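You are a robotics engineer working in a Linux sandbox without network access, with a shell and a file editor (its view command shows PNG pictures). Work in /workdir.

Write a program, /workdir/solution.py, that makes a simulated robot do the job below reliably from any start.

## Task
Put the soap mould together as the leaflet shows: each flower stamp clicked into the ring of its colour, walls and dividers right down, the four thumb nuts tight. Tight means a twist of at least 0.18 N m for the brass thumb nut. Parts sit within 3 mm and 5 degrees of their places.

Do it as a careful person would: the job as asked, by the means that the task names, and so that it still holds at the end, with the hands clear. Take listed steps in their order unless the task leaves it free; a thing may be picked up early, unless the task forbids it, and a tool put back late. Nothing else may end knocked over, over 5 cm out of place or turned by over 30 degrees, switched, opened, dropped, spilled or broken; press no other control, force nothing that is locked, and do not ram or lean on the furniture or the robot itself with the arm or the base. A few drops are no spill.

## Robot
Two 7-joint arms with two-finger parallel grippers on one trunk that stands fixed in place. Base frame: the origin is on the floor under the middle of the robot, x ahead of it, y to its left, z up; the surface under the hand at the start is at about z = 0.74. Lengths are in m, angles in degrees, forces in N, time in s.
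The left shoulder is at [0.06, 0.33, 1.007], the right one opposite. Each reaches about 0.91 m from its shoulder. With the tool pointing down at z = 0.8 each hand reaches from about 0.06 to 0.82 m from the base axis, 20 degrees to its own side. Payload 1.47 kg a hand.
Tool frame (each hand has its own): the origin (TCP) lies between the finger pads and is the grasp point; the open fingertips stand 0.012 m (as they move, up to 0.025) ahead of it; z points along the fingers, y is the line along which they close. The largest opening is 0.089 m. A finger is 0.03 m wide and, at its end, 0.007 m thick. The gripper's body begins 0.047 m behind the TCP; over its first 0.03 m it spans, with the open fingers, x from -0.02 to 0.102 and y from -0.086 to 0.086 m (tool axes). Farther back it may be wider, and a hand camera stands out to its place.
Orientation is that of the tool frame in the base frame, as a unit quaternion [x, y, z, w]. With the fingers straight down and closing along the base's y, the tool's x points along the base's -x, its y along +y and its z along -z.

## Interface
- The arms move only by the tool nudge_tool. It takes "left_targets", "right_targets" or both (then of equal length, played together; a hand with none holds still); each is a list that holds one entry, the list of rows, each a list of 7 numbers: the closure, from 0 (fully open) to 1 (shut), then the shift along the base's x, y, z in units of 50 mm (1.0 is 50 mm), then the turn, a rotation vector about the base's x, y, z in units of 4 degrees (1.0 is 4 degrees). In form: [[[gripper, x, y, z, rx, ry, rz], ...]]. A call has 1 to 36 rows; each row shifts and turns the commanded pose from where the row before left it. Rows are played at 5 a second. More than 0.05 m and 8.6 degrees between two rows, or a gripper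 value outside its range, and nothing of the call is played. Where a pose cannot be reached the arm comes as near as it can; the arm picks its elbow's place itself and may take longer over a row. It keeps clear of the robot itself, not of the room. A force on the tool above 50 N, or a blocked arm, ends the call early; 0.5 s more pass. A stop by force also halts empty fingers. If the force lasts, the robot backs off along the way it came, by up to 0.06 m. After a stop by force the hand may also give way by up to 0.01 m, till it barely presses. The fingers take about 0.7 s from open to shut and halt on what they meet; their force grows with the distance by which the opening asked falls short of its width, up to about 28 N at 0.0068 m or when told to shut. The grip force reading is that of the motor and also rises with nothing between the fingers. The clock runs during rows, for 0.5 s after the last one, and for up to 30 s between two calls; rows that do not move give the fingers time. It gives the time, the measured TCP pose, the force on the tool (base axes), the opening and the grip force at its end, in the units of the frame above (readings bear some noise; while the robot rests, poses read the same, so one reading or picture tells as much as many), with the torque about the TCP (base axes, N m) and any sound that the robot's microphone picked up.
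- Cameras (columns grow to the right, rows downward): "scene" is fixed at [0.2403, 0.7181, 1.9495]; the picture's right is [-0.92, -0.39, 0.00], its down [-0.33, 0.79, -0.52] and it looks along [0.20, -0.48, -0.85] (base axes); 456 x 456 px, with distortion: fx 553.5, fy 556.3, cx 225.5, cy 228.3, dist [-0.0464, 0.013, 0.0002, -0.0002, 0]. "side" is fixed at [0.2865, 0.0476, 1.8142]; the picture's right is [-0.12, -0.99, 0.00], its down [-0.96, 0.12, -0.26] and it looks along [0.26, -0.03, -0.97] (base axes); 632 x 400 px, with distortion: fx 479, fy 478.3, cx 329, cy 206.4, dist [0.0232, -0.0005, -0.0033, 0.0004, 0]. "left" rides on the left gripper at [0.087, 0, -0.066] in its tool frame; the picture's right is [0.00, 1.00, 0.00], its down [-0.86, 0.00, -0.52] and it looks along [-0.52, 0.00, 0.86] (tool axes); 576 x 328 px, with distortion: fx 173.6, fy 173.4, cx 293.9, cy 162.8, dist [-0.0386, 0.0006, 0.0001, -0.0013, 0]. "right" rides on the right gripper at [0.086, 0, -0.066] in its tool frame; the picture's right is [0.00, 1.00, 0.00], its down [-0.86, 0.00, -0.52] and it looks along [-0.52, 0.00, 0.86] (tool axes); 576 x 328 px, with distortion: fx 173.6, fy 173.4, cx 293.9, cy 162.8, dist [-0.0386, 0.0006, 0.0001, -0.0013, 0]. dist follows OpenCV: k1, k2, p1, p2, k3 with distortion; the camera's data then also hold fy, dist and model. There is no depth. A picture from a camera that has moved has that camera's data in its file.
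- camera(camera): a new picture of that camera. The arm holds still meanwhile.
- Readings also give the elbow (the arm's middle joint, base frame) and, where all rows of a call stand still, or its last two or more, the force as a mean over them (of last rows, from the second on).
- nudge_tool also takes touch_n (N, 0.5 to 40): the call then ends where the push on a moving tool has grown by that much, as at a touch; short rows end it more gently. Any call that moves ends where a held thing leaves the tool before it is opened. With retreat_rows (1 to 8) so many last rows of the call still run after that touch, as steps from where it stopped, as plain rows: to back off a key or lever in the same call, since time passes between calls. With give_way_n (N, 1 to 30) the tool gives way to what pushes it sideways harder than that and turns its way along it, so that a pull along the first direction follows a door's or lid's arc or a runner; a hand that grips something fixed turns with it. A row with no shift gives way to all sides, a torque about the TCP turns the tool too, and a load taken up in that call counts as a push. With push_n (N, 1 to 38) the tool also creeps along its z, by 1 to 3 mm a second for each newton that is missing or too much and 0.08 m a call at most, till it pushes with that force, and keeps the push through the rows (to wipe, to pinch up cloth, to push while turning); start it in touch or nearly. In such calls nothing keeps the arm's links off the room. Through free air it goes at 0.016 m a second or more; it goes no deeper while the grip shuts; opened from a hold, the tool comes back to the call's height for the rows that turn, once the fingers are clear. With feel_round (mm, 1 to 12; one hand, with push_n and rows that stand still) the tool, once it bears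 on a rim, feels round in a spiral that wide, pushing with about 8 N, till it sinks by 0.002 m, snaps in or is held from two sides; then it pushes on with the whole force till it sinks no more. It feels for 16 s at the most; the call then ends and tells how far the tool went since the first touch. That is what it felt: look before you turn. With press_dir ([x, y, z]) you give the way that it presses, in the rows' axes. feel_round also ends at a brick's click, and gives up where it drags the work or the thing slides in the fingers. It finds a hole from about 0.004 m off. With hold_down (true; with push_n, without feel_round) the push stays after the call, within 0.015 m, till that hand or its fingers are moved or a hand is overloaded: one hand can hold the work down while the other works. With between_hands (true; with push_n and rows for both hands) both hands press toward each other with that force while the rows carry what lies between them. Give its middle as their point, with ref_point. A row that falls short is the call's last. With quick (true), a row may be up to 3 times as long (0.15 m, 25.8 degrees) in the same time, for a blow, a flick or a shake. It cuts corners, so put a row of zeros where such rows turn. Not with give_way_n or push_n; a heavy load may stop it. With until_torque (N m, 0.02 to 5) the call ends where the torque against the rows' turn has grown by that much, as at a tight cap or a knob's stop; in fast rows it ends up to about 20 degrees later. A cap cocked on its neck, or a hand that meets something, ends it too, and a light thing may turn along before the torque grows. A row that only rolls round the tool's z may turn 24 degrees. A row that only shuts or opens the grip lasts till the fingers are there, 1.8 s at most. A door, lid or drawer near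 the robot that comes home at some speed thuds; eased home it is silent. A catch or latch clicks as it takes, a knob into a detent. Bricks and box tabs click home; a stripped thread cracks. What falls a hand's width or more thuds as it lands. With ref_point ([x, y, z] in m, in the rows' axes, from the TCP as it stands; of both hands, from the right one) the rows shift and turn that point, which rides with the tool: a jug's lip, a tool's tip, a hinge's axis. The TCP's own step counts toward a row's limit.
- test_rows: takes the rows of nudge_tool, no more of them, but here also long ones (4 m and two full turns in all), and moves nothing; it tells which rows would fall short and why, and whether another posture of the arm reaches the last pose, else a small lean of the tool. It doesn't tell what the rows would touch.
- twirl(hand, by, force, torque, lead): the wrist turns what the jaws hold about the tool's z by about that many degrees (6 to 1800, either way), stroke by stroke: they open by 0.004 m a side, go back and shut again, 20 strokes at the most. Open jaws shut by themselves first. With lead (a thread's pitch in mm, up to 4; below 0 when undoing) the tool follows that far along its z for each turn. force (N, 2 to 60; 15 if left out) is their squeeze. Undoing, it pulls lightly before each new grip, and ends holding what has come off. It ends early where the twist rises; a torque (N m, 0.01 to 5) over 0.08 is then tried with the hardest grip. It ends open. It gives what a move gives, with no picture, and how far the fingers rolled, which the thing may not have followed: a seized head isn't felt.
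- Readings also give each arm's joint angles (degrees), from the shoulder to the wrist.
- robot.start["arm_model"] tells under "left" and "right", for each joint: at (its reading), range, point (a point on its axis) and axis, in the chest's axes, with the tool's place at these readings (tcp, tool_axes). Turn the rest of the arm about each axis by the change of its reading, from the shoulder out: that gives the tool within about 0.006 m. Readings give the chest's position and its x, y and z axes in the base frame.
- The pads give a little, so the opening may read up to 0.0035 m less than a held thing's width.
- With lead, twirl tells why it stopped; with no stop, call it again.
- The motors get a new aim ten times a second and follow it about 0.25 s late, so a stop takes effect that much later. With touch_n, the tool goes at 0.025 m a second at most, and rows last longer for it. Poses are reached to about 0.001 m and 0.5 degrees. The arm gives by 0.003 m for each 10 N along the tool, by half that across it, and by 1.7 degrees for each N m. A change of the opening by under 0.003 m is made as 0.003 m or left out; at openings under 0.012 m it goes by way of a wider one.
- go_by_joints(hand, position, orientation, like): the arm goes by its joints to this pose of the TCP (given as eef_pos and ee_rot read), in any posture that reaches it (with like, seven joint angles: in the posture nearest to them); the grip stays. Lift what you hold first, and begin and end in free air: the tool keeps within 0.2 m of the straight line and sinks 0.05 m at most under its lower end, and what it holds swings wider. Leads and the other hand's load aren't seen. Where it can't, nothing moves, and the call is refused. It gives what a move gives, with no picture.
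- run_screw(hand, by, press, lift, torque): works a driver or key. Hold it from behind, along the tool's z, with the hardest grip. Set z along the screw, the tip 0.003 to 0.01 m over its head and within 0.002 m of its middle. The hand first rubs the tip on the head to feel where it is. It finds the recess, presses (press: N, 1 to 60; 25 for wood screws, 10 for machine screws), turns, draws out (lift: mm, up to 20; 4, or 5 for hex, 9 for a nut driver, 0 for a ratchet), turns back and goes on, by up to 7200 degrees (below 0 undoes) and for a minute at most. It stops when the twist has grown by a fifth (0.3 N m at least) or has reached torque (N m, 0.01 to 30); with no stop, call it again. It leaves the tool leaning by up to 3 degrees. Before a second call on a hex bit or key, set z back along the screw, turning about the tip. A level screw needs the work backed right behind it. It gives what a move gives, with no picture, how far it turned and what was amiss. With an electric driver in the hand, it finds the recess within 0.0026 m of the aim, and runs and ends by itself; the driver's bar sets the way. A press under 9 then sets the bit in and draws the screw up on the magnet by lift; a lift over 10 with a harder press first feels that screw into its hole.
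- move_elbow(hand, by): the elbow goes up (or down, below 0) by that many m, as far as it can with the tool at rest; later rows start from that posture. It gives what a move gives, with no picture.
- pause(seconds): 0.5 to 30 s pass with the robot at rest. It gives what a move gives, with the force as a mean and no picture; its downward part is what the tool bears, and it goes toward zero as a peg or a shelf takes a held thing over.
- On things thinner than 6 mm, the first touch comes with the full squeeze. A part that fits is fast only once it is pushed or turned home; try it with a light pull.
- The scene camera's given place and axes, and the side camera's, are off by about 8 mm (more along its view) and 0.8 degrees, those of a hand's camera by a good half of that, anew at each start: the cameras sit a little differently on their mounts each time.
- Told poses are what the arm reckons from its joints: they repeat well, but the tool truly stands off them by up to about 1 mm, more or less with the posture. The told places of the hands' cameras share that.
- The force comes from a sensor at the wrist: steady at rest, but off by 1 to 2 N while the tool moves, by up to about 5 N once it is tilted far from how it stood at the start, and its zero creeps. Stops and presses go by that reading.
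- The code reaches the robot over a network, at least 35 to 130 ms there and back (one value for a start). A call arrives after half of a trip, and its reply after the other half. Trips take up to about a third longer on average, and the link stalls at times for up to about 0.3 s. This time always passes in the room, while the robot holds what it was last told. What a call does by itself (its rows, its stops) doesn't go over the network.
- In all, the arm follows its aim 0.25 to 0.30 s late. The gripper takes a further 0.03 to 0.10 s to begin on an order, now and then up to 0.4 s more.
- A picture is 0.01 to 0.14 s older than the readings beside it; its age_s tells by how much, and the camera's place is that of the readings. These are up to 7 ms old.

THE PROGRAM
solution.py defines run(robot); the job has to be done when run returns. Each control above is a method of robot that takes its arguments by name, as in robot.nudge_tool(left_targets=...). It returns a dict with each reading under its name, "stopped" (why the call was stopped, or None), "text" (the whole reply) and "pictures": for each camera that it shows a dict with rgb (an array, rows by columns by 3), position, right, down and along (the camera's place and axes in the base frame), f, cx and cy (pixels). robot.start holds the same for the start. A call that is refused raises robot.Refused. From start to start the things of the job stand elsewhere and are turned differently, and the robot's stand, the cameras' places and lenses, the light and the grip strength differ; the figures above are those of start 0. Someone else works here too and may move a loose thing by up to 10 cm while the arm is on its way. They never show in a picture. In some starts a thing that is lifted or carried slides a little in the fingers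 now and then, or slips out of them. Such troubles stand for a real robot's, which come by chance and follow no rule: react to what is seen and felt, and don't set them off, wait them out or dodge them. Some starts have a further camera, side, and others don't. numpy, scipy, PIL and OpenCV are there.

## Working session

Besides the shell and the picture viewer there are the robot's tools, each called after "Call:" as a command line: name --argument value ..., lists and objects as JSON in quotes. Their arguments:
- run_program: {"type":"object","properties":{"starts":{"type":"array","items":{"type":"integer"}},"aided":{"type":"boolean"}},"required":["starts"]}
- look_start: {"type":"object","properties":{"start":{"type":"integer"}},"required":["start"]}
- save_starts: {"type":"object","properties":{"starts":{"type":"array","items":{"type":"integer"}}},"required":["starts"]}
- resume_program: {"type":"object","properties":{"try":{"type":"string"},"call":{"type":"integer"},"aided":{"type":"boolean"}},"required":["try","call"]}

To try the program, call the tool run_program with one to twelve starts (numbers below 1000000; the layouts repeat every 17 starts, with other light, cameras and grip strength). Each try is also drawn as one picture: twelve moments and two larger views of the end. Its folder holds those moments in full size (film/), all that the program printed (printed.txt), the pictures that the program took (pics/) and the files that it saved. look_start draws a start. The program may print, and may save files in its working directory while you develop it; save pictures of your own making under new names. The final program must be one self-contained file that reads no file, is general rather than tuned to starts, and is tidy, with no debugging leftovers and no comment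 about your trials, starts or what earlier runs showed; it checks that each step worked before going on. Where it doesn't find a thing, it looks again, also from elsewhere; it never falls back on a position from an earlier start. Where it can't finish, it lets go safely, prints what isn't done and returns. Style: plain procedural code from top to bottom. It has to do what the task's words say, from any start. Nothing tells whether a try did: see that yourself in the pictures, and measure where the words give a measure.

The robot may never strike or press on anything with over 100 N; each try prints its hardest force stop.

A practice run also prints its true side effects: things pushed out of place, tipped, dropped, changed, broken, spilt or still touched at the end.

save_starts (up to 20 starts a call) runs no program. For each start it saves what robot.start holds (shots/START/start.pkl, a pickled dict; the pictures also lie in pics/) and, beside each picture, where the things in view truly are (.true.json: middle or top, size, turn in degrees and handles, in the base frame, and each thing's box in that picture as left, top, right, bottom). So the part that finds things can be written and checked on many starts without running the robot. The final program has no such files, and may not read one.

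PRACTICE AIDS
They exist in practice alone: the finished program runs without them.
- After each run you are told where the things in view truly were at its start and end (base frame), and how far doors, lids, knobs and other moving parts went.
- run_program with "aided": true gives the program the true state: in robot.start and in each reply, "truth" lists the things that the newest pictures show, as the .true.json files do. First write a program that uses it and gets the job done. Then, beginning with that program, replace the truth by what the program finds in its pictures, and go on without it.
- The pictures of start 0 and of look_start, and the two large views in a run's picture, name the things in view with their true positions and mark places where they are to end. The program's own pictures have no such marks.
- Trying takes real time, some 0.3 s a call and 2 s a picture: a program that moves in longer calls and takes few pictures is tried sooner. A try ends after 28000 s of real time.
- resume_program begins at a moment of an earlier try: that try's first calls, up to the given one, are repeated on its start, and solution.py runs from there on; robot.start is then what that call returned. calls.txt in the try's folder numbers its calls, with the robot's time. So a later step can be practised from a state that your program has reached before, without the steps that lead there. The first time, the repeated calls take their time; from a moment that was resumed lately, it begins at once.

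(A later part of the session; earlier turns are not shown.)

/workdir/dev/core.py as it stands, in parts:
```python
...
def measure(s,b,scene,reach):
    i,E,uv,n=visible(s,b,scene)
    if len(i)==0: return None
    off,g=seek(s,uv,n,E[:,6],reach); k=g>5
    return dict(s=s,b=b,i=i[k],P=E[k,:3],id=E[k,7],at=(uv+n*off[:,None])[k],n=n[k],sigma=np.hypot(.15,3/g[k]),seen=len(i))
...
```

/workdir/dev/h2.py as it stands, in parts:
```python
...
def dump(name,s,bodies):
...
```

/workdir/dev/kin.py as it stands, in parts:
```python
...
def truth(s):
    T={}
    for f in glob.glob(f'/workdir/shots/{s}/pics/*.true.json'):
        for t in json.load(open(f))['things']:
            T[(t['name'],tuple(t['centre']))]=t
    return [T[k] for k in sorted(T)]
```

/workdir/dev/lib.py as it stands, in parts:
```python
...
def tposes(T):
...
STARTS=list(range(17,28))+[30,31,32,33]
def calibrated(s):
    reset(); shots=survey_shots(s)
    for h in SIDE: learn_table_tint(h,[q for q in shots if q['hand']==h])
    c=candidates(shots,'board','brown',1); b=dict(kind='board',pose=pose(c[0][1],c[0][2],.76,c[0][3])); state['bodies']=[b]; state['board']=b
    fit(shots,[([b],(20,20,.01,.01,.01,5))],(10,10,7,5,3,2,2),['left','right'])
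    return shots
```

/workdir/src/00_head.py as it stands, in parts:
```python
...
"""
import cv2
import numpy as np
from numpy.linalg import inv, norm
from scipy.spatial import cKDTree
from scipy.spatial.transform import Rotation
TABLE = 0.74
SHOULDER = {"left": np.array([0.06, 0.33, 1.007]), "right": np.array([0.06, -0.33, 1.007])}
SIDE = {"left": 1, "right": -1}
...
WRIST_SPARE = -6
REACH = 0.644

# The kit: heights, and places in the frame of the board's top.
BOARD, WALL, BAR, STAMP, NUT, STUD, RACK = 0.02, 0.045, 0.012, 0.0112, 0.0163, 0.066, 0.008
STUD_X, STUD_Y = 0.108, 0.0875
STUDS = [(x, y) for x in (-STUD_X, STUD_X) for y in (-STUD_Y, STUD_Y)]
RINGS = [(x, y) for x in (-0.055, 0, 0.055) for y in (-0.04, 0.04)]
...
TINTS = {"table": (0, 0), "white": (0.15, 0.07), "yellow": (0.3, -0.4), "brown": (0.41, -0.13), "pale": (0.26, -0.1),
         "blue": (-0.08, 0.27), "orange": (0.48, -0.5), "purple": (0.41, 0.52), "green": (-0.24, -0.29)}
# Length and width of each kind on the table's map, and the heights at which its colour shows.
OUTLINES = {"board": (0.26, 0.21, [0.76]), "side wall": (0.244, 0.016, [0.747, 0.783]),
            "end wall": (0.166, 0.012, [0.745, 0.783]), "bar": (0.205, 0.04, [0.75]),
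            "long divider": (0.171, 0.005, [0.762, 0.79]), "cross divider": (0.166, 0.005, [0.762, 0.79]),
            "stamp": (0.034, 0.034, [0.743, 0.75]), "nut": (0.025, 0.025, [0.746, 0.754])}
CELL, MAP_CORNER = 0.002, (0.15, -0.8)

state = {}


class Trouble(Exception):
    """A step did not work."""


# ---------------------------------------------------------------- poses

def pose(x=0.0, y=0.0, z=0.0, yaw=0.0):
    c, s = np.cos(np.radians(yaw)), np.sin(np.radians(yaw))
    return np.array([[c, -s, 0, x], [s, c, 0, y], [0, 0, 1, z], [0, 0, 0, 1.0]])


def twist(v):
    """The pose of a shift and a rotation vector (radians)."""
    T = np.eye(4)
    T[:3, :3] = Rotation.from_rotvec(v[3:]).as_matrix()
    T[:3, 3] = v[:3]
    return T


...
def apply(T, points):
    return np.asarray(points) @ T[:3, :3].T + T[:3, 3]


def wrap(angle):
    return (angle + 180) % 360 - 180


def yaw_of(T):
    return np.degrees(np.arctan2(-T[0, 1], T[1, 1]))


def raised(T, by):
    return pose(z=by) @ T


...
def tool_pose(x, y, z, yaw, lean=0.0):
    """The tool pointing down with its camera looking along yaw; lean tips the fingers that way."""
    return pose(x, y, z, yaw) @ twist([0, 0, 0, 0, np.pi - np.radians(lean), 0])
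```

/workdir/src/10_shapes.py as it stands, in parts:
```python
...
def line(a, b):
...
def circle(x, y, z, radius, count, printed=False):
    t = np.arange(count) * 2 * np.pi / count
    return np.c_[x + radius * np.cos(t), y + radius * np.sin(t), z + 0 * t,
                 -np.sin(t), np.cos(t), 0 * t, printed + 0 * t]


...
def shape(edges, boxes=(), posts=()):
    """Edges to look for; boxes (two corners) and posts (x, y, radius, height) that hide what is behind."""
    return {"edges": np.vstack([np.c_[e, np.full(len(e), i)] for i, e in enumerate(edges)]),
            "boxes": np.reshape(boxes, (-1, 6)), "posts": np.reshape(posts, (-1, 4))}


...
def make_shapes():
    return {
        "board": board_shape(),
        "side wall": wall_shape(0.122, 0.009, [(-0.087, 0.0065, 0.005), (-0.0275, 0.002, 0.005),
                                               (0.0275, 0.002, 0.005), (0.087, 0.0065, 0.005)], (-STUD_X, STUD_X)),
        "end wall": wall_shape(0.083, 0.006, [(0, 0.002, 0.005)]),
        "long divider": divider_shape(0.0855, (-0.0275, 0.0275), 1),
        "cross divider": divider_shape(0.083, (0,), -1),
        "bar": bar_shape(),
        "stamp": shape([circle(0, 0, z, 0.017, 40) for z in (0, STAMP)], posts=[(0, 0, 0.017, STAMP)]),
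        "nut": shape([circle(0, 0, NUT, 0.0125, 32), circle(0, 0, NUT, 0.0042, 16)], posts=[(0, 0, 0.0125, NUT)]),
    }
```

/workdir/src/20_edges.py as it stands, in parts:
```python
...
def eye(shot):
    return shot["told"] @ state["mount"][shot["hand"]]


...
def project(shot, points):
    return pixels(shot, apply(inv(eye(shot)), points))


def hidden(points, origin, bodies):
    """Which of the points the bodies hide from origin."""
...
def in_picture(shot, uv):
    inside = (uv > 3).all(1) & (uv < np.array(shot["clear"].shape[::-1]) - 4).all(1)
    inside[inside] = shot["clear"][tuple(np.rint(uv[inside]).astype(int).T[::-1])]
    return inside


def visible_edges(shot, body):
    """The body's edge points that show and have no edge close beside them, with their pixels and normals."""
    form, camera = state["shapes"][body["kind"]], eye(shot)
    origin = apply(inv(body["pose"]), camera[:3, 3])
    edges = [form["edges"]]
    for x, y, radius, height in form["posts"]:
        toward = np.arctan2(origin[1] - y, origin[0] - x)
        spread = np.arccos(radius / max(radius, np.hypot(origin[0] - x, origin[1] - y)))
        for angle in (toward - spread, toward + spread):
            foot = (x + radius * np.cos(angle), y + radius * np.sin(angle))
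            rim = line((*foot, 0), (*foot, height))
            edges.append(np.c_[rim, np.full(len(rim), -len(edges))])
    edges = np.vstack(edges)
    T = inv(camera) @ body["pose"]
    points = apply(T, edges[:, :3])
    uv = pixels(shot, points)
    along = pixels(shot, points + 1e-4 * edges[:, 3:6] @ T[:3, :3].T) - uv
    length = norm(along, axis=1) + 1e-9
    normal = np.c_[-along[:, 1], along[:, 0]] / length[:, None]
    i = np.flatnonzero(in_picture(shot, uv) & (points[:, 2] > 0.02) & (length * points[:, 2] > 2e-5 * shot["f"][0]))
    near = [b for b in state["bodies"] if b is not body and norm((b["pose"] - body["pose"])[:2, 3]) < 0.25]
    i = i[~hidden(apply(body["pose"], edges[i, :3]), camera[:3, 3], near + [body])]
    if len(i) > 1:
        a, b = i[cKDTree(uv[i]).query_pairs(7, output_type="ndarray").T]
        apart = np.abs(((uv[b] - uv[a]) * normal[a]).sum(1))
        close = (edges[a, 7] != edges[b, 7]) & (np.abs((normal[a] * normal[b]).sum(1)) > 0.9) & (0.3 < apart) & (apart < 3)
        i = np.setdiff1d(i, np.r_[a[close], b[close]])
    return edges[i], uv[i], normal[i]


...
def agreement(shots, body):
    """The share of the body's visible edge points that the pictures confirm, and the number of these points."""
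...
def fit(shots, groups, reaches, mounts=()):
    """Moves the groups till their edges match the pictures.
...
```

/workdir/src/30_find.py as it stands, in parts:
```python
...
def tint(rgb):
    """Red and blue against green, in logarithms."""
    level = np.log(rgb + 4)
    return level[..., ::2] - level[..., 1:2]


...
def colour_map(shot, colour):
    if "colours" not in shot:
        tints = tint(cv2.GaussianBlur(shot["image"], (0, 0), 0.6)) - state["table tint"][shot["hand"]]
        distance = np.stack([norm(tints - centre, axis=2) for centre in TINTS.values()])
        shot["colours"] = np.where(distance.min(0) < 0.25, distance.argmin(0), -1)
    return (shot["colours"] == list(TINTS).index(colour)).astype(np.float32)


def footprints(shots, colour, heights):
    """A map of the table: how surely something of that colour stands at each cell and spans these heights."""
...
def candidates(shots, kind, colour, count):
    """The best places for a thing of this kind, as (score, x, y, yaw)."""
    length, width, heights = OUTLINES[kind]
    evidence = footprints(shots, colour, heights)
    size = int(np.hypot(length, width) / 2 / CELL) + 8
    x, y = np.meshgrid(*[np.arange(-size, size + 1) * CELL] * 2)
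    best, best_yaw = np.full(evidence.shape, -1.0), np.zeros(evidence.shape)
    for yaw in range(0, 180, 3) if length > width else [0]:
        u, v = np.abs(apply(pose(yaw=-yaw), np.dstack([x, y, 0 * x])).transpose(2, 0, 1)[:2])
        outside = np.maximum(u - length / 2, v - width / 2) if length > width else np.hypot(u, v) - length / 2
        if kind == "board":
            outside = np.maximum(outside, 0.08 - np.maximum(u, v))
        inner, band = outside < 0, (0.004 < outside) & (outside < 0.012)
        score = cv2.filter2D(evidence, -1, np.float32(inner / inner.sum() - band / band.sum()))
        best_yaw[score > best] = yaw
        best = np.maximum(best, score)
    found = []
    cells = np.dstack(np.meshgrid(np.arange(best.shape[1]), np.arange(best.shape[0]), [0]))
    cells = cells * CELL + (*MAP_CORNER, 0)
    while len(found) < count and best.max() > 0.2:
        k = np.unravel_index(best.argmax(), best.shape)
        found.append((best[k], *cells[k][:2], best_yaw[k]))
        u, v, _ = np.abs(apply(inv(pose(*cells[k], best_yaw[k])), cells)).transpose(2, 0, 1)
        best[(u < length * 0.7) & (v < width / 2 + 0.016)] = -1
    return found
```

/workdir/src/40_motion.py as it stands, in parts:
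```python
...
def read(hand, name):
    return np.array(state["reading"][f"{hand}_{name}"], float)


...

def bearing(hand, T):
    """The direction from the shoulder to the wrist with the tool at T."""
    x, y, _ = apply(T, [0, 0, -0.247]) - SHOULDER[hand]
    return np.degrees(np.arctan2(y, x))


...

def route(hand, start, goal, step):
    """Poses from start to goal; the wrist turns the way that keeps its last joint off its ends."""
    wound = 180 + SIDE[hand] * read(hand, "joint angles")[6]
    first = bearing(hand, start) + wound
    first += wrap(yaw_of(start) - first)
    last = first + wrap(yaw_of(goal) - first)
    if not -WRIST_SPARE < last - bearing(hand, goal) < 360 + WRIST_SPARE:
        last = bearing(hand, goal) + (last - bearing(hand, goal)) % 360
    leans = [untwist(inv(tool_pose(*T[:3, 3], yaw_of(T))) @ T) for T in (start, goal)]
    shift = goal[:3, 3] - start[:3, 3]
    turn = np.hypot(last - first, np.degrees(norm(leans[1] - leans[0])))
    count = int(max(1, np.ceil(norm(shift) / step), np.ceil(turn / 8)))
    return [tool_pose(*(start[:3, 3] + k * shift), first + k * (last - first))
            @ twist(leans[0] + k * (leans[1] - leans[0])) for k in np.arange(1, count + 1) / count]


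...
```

View /workdir/dev/v.png

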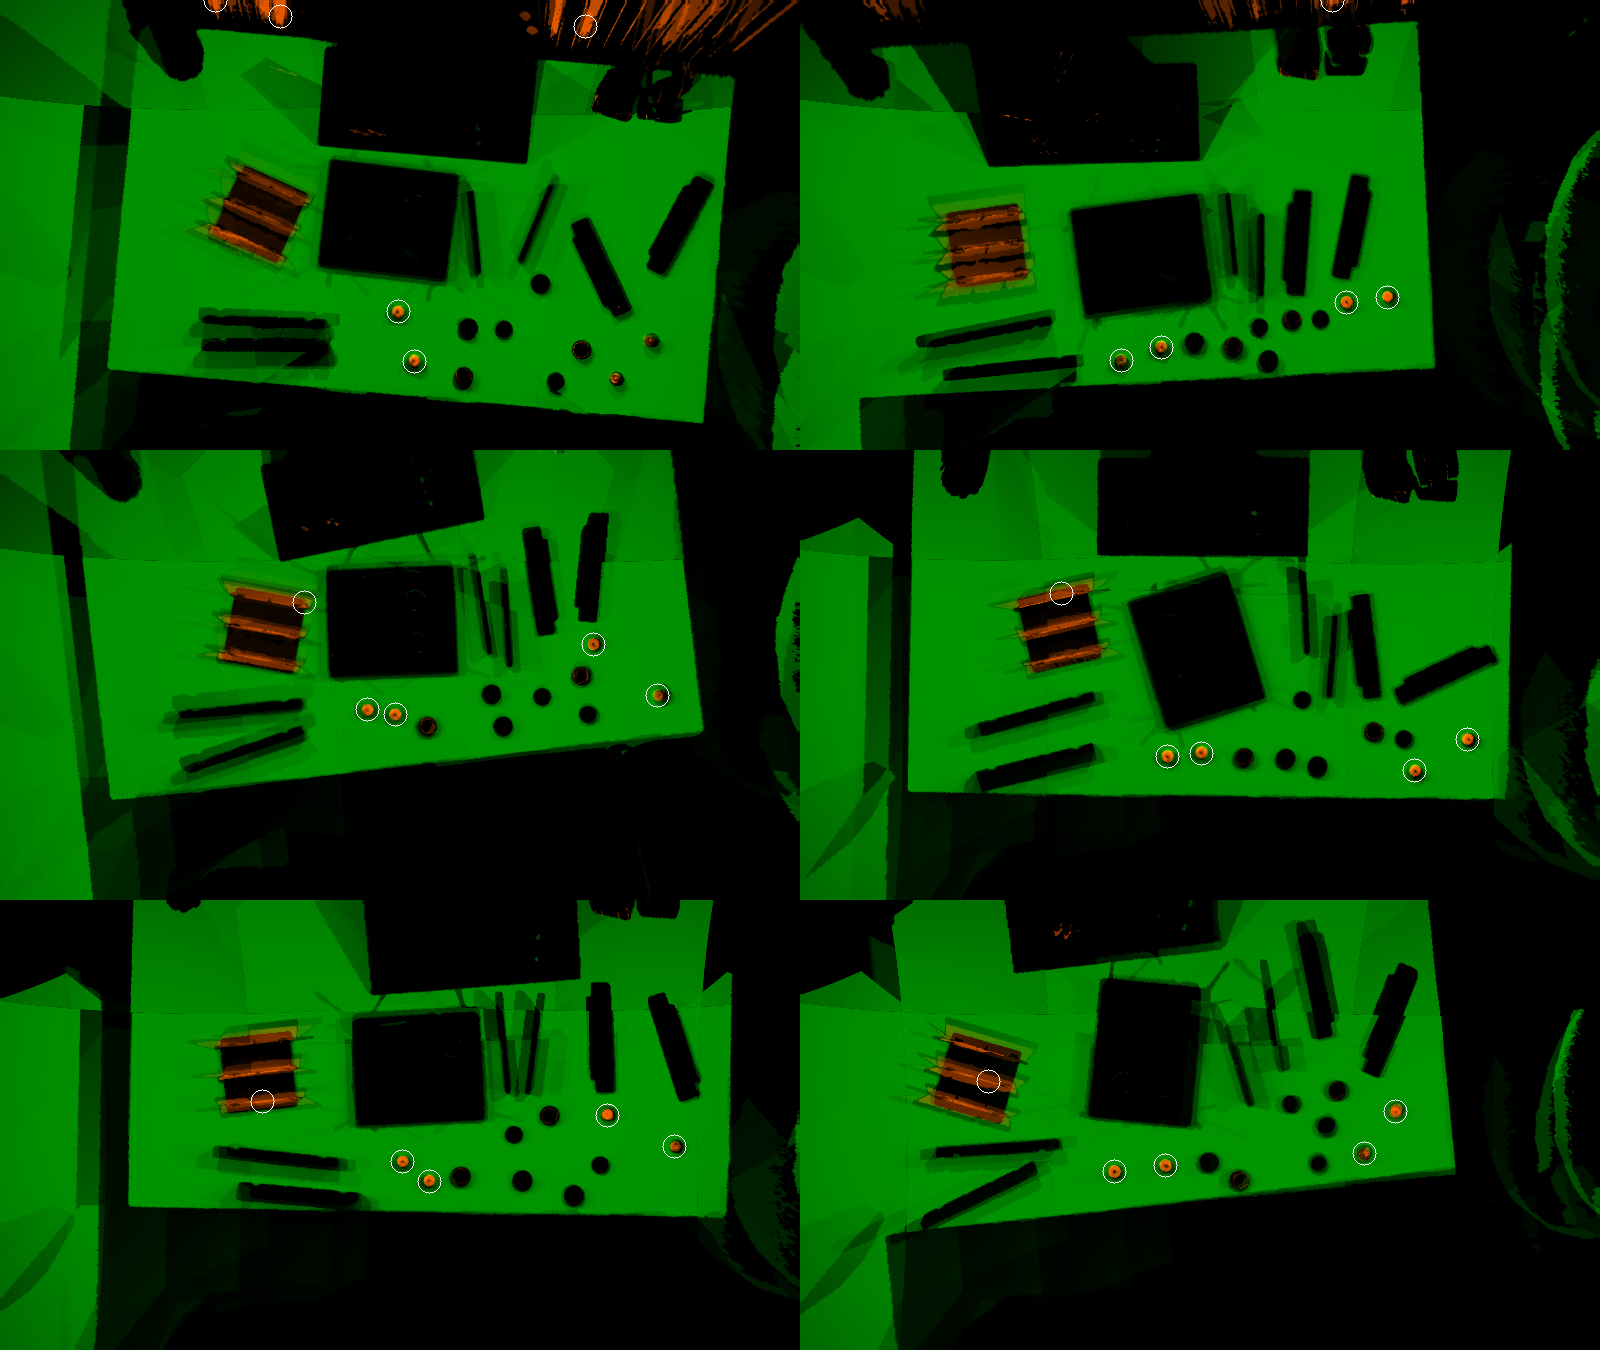

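```bash
cd /workdir && python3 - <<'E'
s=open('src/00_head.py').read()
a=s.index('# Length and width of each kind'); b=s.index('state = {}')
s=s[:a]+'''CELL, MAP_CORNER = 0.002, (0.15, -0.8)

# For each kind: its length and width on the table's map, the heights at which its colour shows,
# its width between the fingers, where the tool takes it, and from how far above its place it is guided.
KINDS = {kind: dict(zip(("length", "width", "heights", "thick", "grip", "entry"), row)) for kind, row in {
    "board": (0.26, 0.21, [0.76], 0.062, (0, 0, 0.022), 0),
    "stamp": (0.034, 0.034, [0.743, 0.75], 0.034, (0, 0, 0.0265), 0.008),
    "side wall": (0.244, 0.016, [0.747, 0.783], 0.018, (0, 0, 0.047), STUD),
    "end wall": (0.166, 0.012, [0.745, 0.783], 0.012, (0, 0, 0.047), WALL),
    "long divider": (0.171, 0.005, [0.762, 0.79], 0.003, (0, 0, 0.05), WALL),
    "cross divider": (0.166, 0.005, [0.762, 0.79], 0.003, (-0.025, 0, 0.05), WALL),
    "bar": (0.205, 0.04, [0.75], 0.044, (0, 0.005, 0.026), STUD - WALL),
    "nut": (0.025, 0.025, [0.746, 0.754], 0.026, (0, 0, 0.029), STUD - WALL - BAR)}.items()}
ROUND, ONE_WAY, DIVIDERS = ("stamp", "nut"), ("side wall", "end wall", "bar"), ("long divider", "cross divider")
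KIT = [("side wall", "white", 2), ("end wall", "blue", 2), ("bar", "pale", 2), ("cross divider", "yellow", 3),
       ("stamp", "orange", 2), ("stamp", "purple", 2), ("stamp", "green", 2), ("nut", "yellow orange", 4)]

'''+s[b:]
s=s.replace('REACH = 0.644\n','''REACH, EASY_REACH = 0.645, 0.64  # from the shoulder to the wrist's middle: at the most, and for work
CLEAR_Z = 0.848  # above this, nothing on the table is in the way
TURN_X = 0.58  # up to here the hands can turn without nearing the leaflet
''').replace('from scipy.spatial import','from scipy.optimize import linear_sum_assignment\nfrom scipy.spatial import')
open('src/00_head.py','w').write(s)

s=open('src/10_shapes.py').read()
s=s.replace('''posts=[(0, 0, 0.0125, NUT)]),
    }
''','''posts=[(0, 0, 0.0125, NUT)]),
        "rack": shape([line((0, 0, 0), (0.01, 0, 0))], [(-0.07, -0.078, 0, 0.07, 0.078, 0.018)]),
    }


def outline(body):
    return apply(body["pose"], state["shapes"][body["kind"]]["edges"][::3, :3])


def gap(points, bodies):
    """The least distance from the points to the bodies."""
    least = 1.0
    for body in bodies:
        form, p = state["shapes"][body["kind"]], apply(inv(body["pose"]), points)
        outside = np.maximum(np.maximum(form["boxes"][:, None, :3] - p, p - form["boxes"][:, None, 3:]), 0)
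        least = min(least, norm(outside, axis=2).min(initial=1))
        for x, y, radius, height in form["posts"]:
            outside = np.maximum([np.hypot(p[:, 0] - x, p[:, 1] - y) - radius, np.maximum(-p[:, 2], p[:, 2] - height)], 0)
            least = min(least, norm(outside, axis=0).min())
    return least


def others(body, near=None, within=0.3):
    """The other bodies round this one, or round the pose near."""
    near = body["pose"] if near is None else near
    return [b for b in state["bodies"] if b is not body and norm((b["pose"] - near)[:2, 3]) < within]


def fingertip(opening):
    """How far ahead of the tool's origin the fingers end."""
    return np.interp(opening, [0, 0.018, 0.034, 0.045, 0.06, 0.089], [0.025, 0.0255, 0.025, 0.0237, 0.021, 0.0125])


def gripper_points(opening):
    """Points on the fingers, on the gripper's body and on its camera, in the tool's frame."""
    fingers = [(x, side * (opening / 2 + out * (0.007 + 0.3 * up)), fingertip(opening) - up) for side in (-1, 1)
               for up in (0, 0.015, 0.03, 0.045) for out in (0, 1) for x in (-0.015, -0.005, 0.005, 0.015)]
    body = [(x, y, -0.047) for x in (-0.02, 0, 0.02) for y in np.linspace(-0.086, 0.086, 11)]
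    return np.array(fingers + body + [(x, y, -0.047) for x in (0.05, 0.075, 0.102) for y in (-0.015, 0, 0.015)])
''')
open('src/10_shapes.py','w').write(s)

s=open('src/20_edges.py').read()
s=s.replace('''    near = [b for b in state["bodies"] if b is not body and norm((b["pose"] - body["pose"])[:2, 3]) < 0.25]
    i = i[~hidden(apply(body["pose"], edges[i, :3]), camera[:3, 3], near + [body])]''','''    i = i[~hidden(apply(body["pose"], edges[i, :3]), camera[:3, 3], others(body, within=0.25) + [body])]''')
open('src/20_edges.py','w').write(s)

s=open('src/30_find.py').read()
s=s.replace('''    return (shot["colours"] == list(TINTS).index(colour)).astype(np.float32)''','''    return np.isin(shot["colours"], [list(TINTS).index(name) for name in colour.split()]).astype(np.float32)''')
s=s.replace('''    length, width, heights = OUTLINES[kind]
    evidence = footprints(shots, colour, heights)''','''    length, width = KINDS[kind]["length"], KINDS[kind]["width"]
    evidence = footprints(shots, colour, KINDS[kind]["heights"])''')
s+='''def measure(shots, body, reaches=(5, 3, 2)):
    """Fits a thing that lies loose, whichever way round it is; tells how well the pictures agree."""
    kind, results = body["kind"], []
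    middle = pose(y=KINDS[kind]["grip"][1])
    for start in [body["pose"]] + [body["pose"] @ middle @ pose(yaw=180) @ inv(middle)] * (kind in ONE_WAY):
        body["pose"] = start
        fit(shots, [([body], (5, 5, 0.3, 0.01, 0.01, 0.01 if kind in ROUND else 3))], reaches)
        results.append((*agreement(shots, body), body["pose"]))
    share, count, body["pose"] = max(results, key=lambda result: result[0])
    return share if count >= 20 else 0


def nearest(shots, T, count=4):
    """The pictures that show the place T best."""
    shots = [s for s in shots if in_picture(s, project(s, T[None, :3, 3]))[0]]
    return sorted(shots, key=lambda s: norm((s["told"] - T)[:3, 3]))[:count]


def find(shots, kind, colour, count):
    """Adds up to count things of this kind and colour, not known so far, to the bodies."""
    found = []
    for _, x, y, yaw in candidates(shots, kind, colour, count + 12):
        z = TABLE + (BOARD if kind == "board" else RACK if kind in DIVIDERS else 0)
        body = {"kind": kind, "colour": colour, "pose": pose(x, y, z, yaw) @ pose(y=-KINDS[kind]["grip"][1])}
        known = [b for b in state["bodies"] if kind not in DIVIDERS or b["kind"] != "rack"]
        if len(found) < count and gap([(x, y, z + 0.005)], known) > 0.004:
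            if measure(nearest(shots, body["pose"]), body) > 0.62:
                found.append(body)
                state["bodies"].append(body)
    return found


def tell_dividers_apart(shots, dividers):
    """Names the one that looks most like it the long divider, and puts the rack under the three."""
    gains = []
    for body in dividers:
        trial = dict(body, kind="long divider")
        state["bodies"] = [b for b in state["bodies"] if b is not body]
        gains.append(measure(nearest(shots, body["pose"], 6), trial) - measure(nearest(shots, body["pose"], 6), body))
        state["bodies"].append(body)
    dividers[int(np.argmax(gains))]["kind"] = "long divider"
    x, y = np.mean([b["pose"][:2, 3] for b in dividers], 0)
    state["bodies"].append({"kind": "rack", "pose": pose(x, y, TABLE, yaw_of(dividers[0]["pose"]))})
    return gains


def ring_colours(shots):
    """The colour of each of the board's rings, from how its line differs from the sheet beside it."""
    differences = []
    for x, y in RINGS:
        samples = []
        for shot in shots:
            points = [apply(state["board"]["pose"], circle(x, y, 0, r, 48)[:, :3]) for r in (0.0189, 0.0235)]
            on, beside = (project(shot, p) for p in points)
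            good = in_picture(shot, on) & in_picture(shot, beside) & ~hidden(points[0], eye(shot)[:3, 3], state["bodies"])
            on, beside = (tint(shot["image"][tuple(np.rint(uv[good]).astype(int).T[::-1])]) for uv in (on, beside))
            samples.append(on - beside)
        differences.append(np.median(np.vstack(samples), 0))
    names = [colour for kind, colour, count in KIT if kind == "stamp" for _ in range(count)]
    directions = np.array([TINTS[name] for name in names]) - TINTS["white"]
    likeness = np.array(differences) @ (directions.T / norm(directions, axis=1))
    return [names[i] for i in linear_sum_assignment(likeness, maximize=True)[1]]


def on_table(points):
    column, row = np.rint((points[:, :2] - MAP_CORNER) / CELL).astype(int).T
    rows, columns = state["table"].shape
    return state["table"][np.clip(row, 0, rows - 1), np.clip(column, 0, columns - 1)].all()


def map_table(shots):
    """Notes where the table is bare or bears one of the kit's parts."""
    table = (footprints(shots, "table", [TABLE]) > 0.4).astype(np.uint8)
    for body in state["bodies"]:
        if body["kind"] not in DIVIDERS + ("rack",):
            cells = np.rint((outline(body)[:, :2] - MAP_CORNER) / CELL).astype(np.int32)
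            cv2.fillConvexPoly(table, cv2.convexHull(cells), 1)
    state["table"] = cv2.morphologyEx(table, cv2.MORPH_CLOSE, np.ones((25, 25), np.uint8)) > 0


'''
open('src/30_find.py','w').write(s)
E
cat > src/35_plan.py <<'E'
# ---------------------------------------------------------------- planning

def bearing(hand, T):
    """The direction from the shoulder to the wrist with the tool at T."""
    x, y, _ = apply(T, [0, 0, -0.247]) - SHOULDER[hand]
    return np.degrees(np.arctan2(y, x))


def stretch(hand, T):
    """How far from the shoulder the wrist's middle is with the tool at T."""
    out = apply(T, [0, 0, -0.247]) - SHOULDER[hand]
    along = out @ T[:3, 2]
    return np.hypot(along, norm(out - along * T[:3, 2]) - 0.076)


def drawn_in(hand, T):
    """T, shifted toward the shoulder as far as the arm's reach demands."""
    inward = (SHOULDER[hand] - T[:3, 3])[:2]
    while stretch(hand, T) > REACH:
        T = pose(*(0.002 * inward / norm(inward))) @ T
    return T


def strain(hand, T):
    """How awkward it is for this arm to work at T; infinite where it can't."""
    spare = abs(wrap(yaw_of(T) - bearing(hand, T)))
    if stretch(hand, T) > EASY_REACH or spare < 12 or T[1, 3] * SIDE[hand] < -0.2:
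        return np.inf
    return max(0, 50 - spare) / 25 + max(0, stretch(hand, T) - 0.55) * 10


def grips(part, any_grip):
    """Ways to take the part, as (cost, the tool's pose in its frame, opening); the best ones first.

    Without any_grip, only those with which it can be put in its place.
    """
    kind, thick = part["kind"], KINDS[part["kind"]]["thick"]
    x, y, z = KINDS[kind]["grip"]
    if kind == "board":
        return [(0, tool_pose(a, b, z, yaw), thick + 0.016) for a in (-0.0275, 0.0275) for b in (-0.04, 0.04) for yaw in (90, 270)]
    shifts = [0] if kind in ROUND + DIVIDERS else [0, -0.02, 0.02] + [-0.055, 0.055] * any_grip
    leans = [0] + [-10, 10, -20, 20, -30, 30, -40, 40] * any_grip
    rolls = [0] + [-2, 2, -4, 4, -6, 6] * (kind in DIVIDERS or any_grip and kind in ONE_WAY)
    found = []
    for yaw in range(0, 360, 15 if kind in ROUND else 180):
        for shift, lean, roll, margin in product(shifts, leans, rolls, (0.024, 0.012)):
            T = pose(y=y) @ pose(yaw=yaw) @ tool_pose(x + shift, 0, z, 0, lean) @ twist([0, 0, 0, np.radians(roll), 0, 0])
            lowest = min(apply(T, gripper_points(o))[:, 2].min() for o in (thick, thick + margin))
            cost = abs(shift) * 100 + abs(lean) / 5 + abs(roll) + (margin < 0.02)
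            found.append((cost, raised(T, max(0, 0.0015 - lowest)), thick + margin))
    return sorted(found, key=lambda grip: grip[0])


def grasps(part, any_grip):
    """The ways in which an arm can take the part where it lies, as (cost, hand, grip, opening)."""
    found = []
    for cost, grip, opening in grips(part, any_grip):
        T = part["pose"] @ grip
        strains = {hand: strain(hand, T) for hand in SIDE}
        if min(strains.values()) < np.inf and (len(found) < 40 or not any_grip):
            points = apply(T, gripper_points(opening))
            room = min(gap(points, others(part)), gap(points[-42:], [part]) if part["kind"] != "board" else 1)
            if room > 0.0015:
                found += [(cost + s + max(0, 0.01 - room) * 400, hand, grip, opening) for hand, s in strains.items() if s < np.inf]
    return sorted(found, key=lambda grasp: grasp[0])


def plan_fitting(part, places):
    """The best way to take the part and put it in one of the places: (hand, grip, opening, place), or None."""
    kind, plans = part["kind"], []
    turns = {"stamp": (0, 180), "nut": range(0, 360, 45)}.get(kind, (0, 180) if kind in DIVIDERS else (0,))
    for cost, hand, grip, opening in grasps(part, False):
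        for place, turn in product(places, turns):
            place = place @ pose(yaw=turn - (yaw_of(grip) if kind in ROUND else 0))
            T = state["board"]["pose"] @ place @ (untilted(grip) if kind in DIVIDERS else grip)
            total = cost + strain(hand, raised(T, KINDS[kind]["entry"])) + 0.3 * (hand != state["busy"])
            plans.append((total + abs(wrap(yaw_of(T) - yaw_of(part["pose"] @ grip))) / 300, hand, grip, opening, place))
    best = min(plans, key=lambda plan: plan[0], default=[np.inf])
    return best[1:] if best[0] < np.inf else None


def untilted(T):
    return tool_pose(*T[:3, 3], yaw_of(T))


def free_places(part, keep_off=()):
    """Poses on the table, the nearest first, where the part would have room round it."""
    cells = np.mgrid[0.3:0.7:0.02, -0.5:0.5:0.02].reshape(2, -1).T
    for x, y in cells[np.argsort(norm(cells - part["pose"][:2, 3], axis=1))]:
        for turn in (0,) if part["kind"] in ROUND else (0, -30, 30, -60, 60, 90):
            T = pose(x, y, TABLE, yaw_of(part["pose"]) + turn)
            points = outline(dict(part, pose=T))
            if (all(on_table(points + d) for d in ((-0.015, 0, 0), (0, 0.015, 0), (0, -0.015, 0), (0.015, 0, 0)))
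                    and gap(points, others(part, T) + list(keep_off)) > 0.028):
                yield T


def plan_shift(part, places=None, keep_off=()):
    """A way to put the part down on a free spot, from which it can be fitted if places are given.

    It is (hand, grip, opening, spot), or None.
    """
    ways, here = grasps(part, True), part["pose"]
    for spot in free_places(part, keep_off):
        usable = [way for way in ways if strain(way[1], spot @ way[2]) < 1.5]
        if usable:
            part["pose"] = spot
            good = places is None or plan_fitting(part, places)
            part["pose"] = here
            if good:
                return (*usable[0][1:], spot)


def places_of(kind):
    """Where parts of this kind belong, in the board's frame."""
    both_ends = {"side wall": pose(y=-STUD_Y), "end wall": pose(0.087, yaw=90),
                 "cross divider": pose(0.0275, yaw=90), "bar": pose(STUD_X, 0, WALL, 90)}
    if kind in both_ends:
        return [both_ends[kind], pose(yaw=180) @ both_ends[kind]]
    return {"stamp": [pose(x, y) for x, y in RINGS], "long divider": [pose()],
            "nut": [pose(x, y, WALL + BAR) for x, y in STUDS]}[kind]


def plan_board():
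    """Where the board should stand for every place on it to be in reach, and the parts in its way there."""
    board, options = state["board"], []
    loose = [b for b in state["bodies"] if b is not board and "place" not in b]
    points = [apply(inv(board["pose"]), outline(b))[:, :2] for b in loose]
    kinds = {b["kind"] for b in loose} - {"rack"}
    nearer = {kind: "left" if np.mean([b["pose"][1, 3] for b in loose if b["kind"] == kind]) > 0 else "right" for kind in kinds}
    for dx, dy in np.mgrid[-20:1, -16:17].reshape(2, -1).T / 100:
        T, cost = pose(dx, dy) @ board["pose"], 5 * np.hypot(dx, dy) + bool(dx or dy)
        for kind in kinds:
            x, y, z = KINDS[kind]["grip"]
            for place in places_of(kind):
                G = T @ place @ tool_pose(0, y, z + KINDS[kind]["entry"], 0)
                able = [hand for hand in SIDE if stretch(hand, G) < EASY_REACH - 0.004 - abs(x)]
                cost += np.inf if not able or kind in DIVIDERS and nearer[kind] not in able else \
                    (nearer[kind] not in able) * (0.3 if kind == "nut" else 1)
        if cost < np.inf and (not (dx or dy) or on_table(apply(T, [(x, y, 0) for x in (-0.095, 0.095) for y in (-0.07, 0.07)]))):
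            way = np.linspace(0.1, 1, 10)[:, None, None] * (inv(board["pose"]) @ T)[:2, 3]
            room = [(np.abs(p - way) - (0.13, 0.105)).max(2).min() for p in points]
            now = [(np.abs(p) - (0.13, 0.105)).max(1).min() for p in points]
            met = [b for b, r, n in zip(loose, room, now) if r < min(0.012, n - 0.002)]
            if not any(b["kind"] in DIVIDERS + ("rack",) for b in met):
                options.append((cost + sum(1 if b["kind"] in ROUND else 2 for b in met), T, met))
    if not options:
        raise Trouble("there is no spot for the board that brings all its places into reach")
    return min(options, key=lambda option: option[0])[1:]


E
sed -i 's/^import cv2/from itertools import product\n\nimport cv2/' src/00_head.py
python3 - <<'E'
s=open('/workdir/src/40_motion.py').read()
a=s.index('def bearing'); b=s.index('def route')
open('/workdir/src/40_motion.py','w').write(s[:a]+s[b:])
E
cat > dev/t_plan.py <<'E'
from lib import *
import copy
for s in [int(a) for a in sys.argv[1:]] or STARTS:
    t0=time.time(); shots=calibrated(s); state['busy']='left'; T=tposes(truth(s%17)); msg=''
    for kind,col,n in KIT:
        f=find(shots,kind,col,n)
        if len(f)<n: msg+=' MISSING %s %s'%(kind,col)
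        if kind=='cross divider' and len(f)==3: g=tell_dividers_apart(shots,f); msg+=' div%s'%np.sort(g)
    for b in state['bodies']:
        if b['kind'] in('nut','rack'): continue
        e=min([(norm((P-b['pose'])[:2,3]),wrap(yaw_of(P)-yaw_of(b['pose']))) for k,nn,P in T if k==b['kind']])
        if e[0]>.007 or (b['kind'] in ONE_WAY[:2] and abs(e[1])>3): msg+=' OFF %s %.0f %.0f'%(b['kind'],e[0]*1000,e[1])
    map_table(shots); msg+=' '+''.join(c[0] for c in ring_colours(shots))
    pickle.dump({k:v for k,v in state.items()},open(f'/tmp/world{s%17}.pkl','wb'))
    print(s,s%17,msg,'t%.0f'%(time.time()-t0),flush=True)
E
cd dev && (python3 t_plan.py 17 18 19 20 21 22 23 24 > /tmp/a.txt 2>&1 & python3 t_plan.py 25 26 27 30 31 32 33 > /tmp/b.txt 2>&1; wait; cat /tmp/a.txt /tmp/b.txt)
```

```text
17 0  MISSING cross divider yellow OFF end wall 1 -180 OFF bar 7 -0 ooppgg t16
18 1  div[-0.16 -0.06  0.12] ggppoo t14
19 2  MISSING cross divider yellow MISSING nut yellow orange ggppoo t12
20 3  div[-0.18 -0.14  0.1 ] MISSING stamp purple ooppgg t10
21 4  div[-0.18 -0.16  0.08] ggppoo t15
22 5  MISSING cross divider yellow ggppoo t15
23 6  MISSING cross divider yellow MISSING stamp purple ggppoo t15
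24 7  div[-0.13 -0.13  0.12] ggppoo t17
25 8  div[-0.16 -0.07  0.16] ggppoo t16
26 9  div[-0.16 -0.14  0.13] ggppoo t13
27 10  MISSING cross divider yellow OFF cross divider 57 -180 ggppoo t13
30 13  div[-0.11 -0.08  0.1 ] OFF side wall 937 107 ooppgg t11
31 14  div[-0.11 -0.07  0.16] ggppoo t16
32 15  MISSING cross divider yellow ooppgg t16
33 16  MISSING end wall blue MISSING bar pale div[-0.14 -0.12  0.11] MISSING stamp orange MISSING stamp purple MISSING stamp green MISSING nut yellow orange OFF bar 14 -2 ooppgg t13
```

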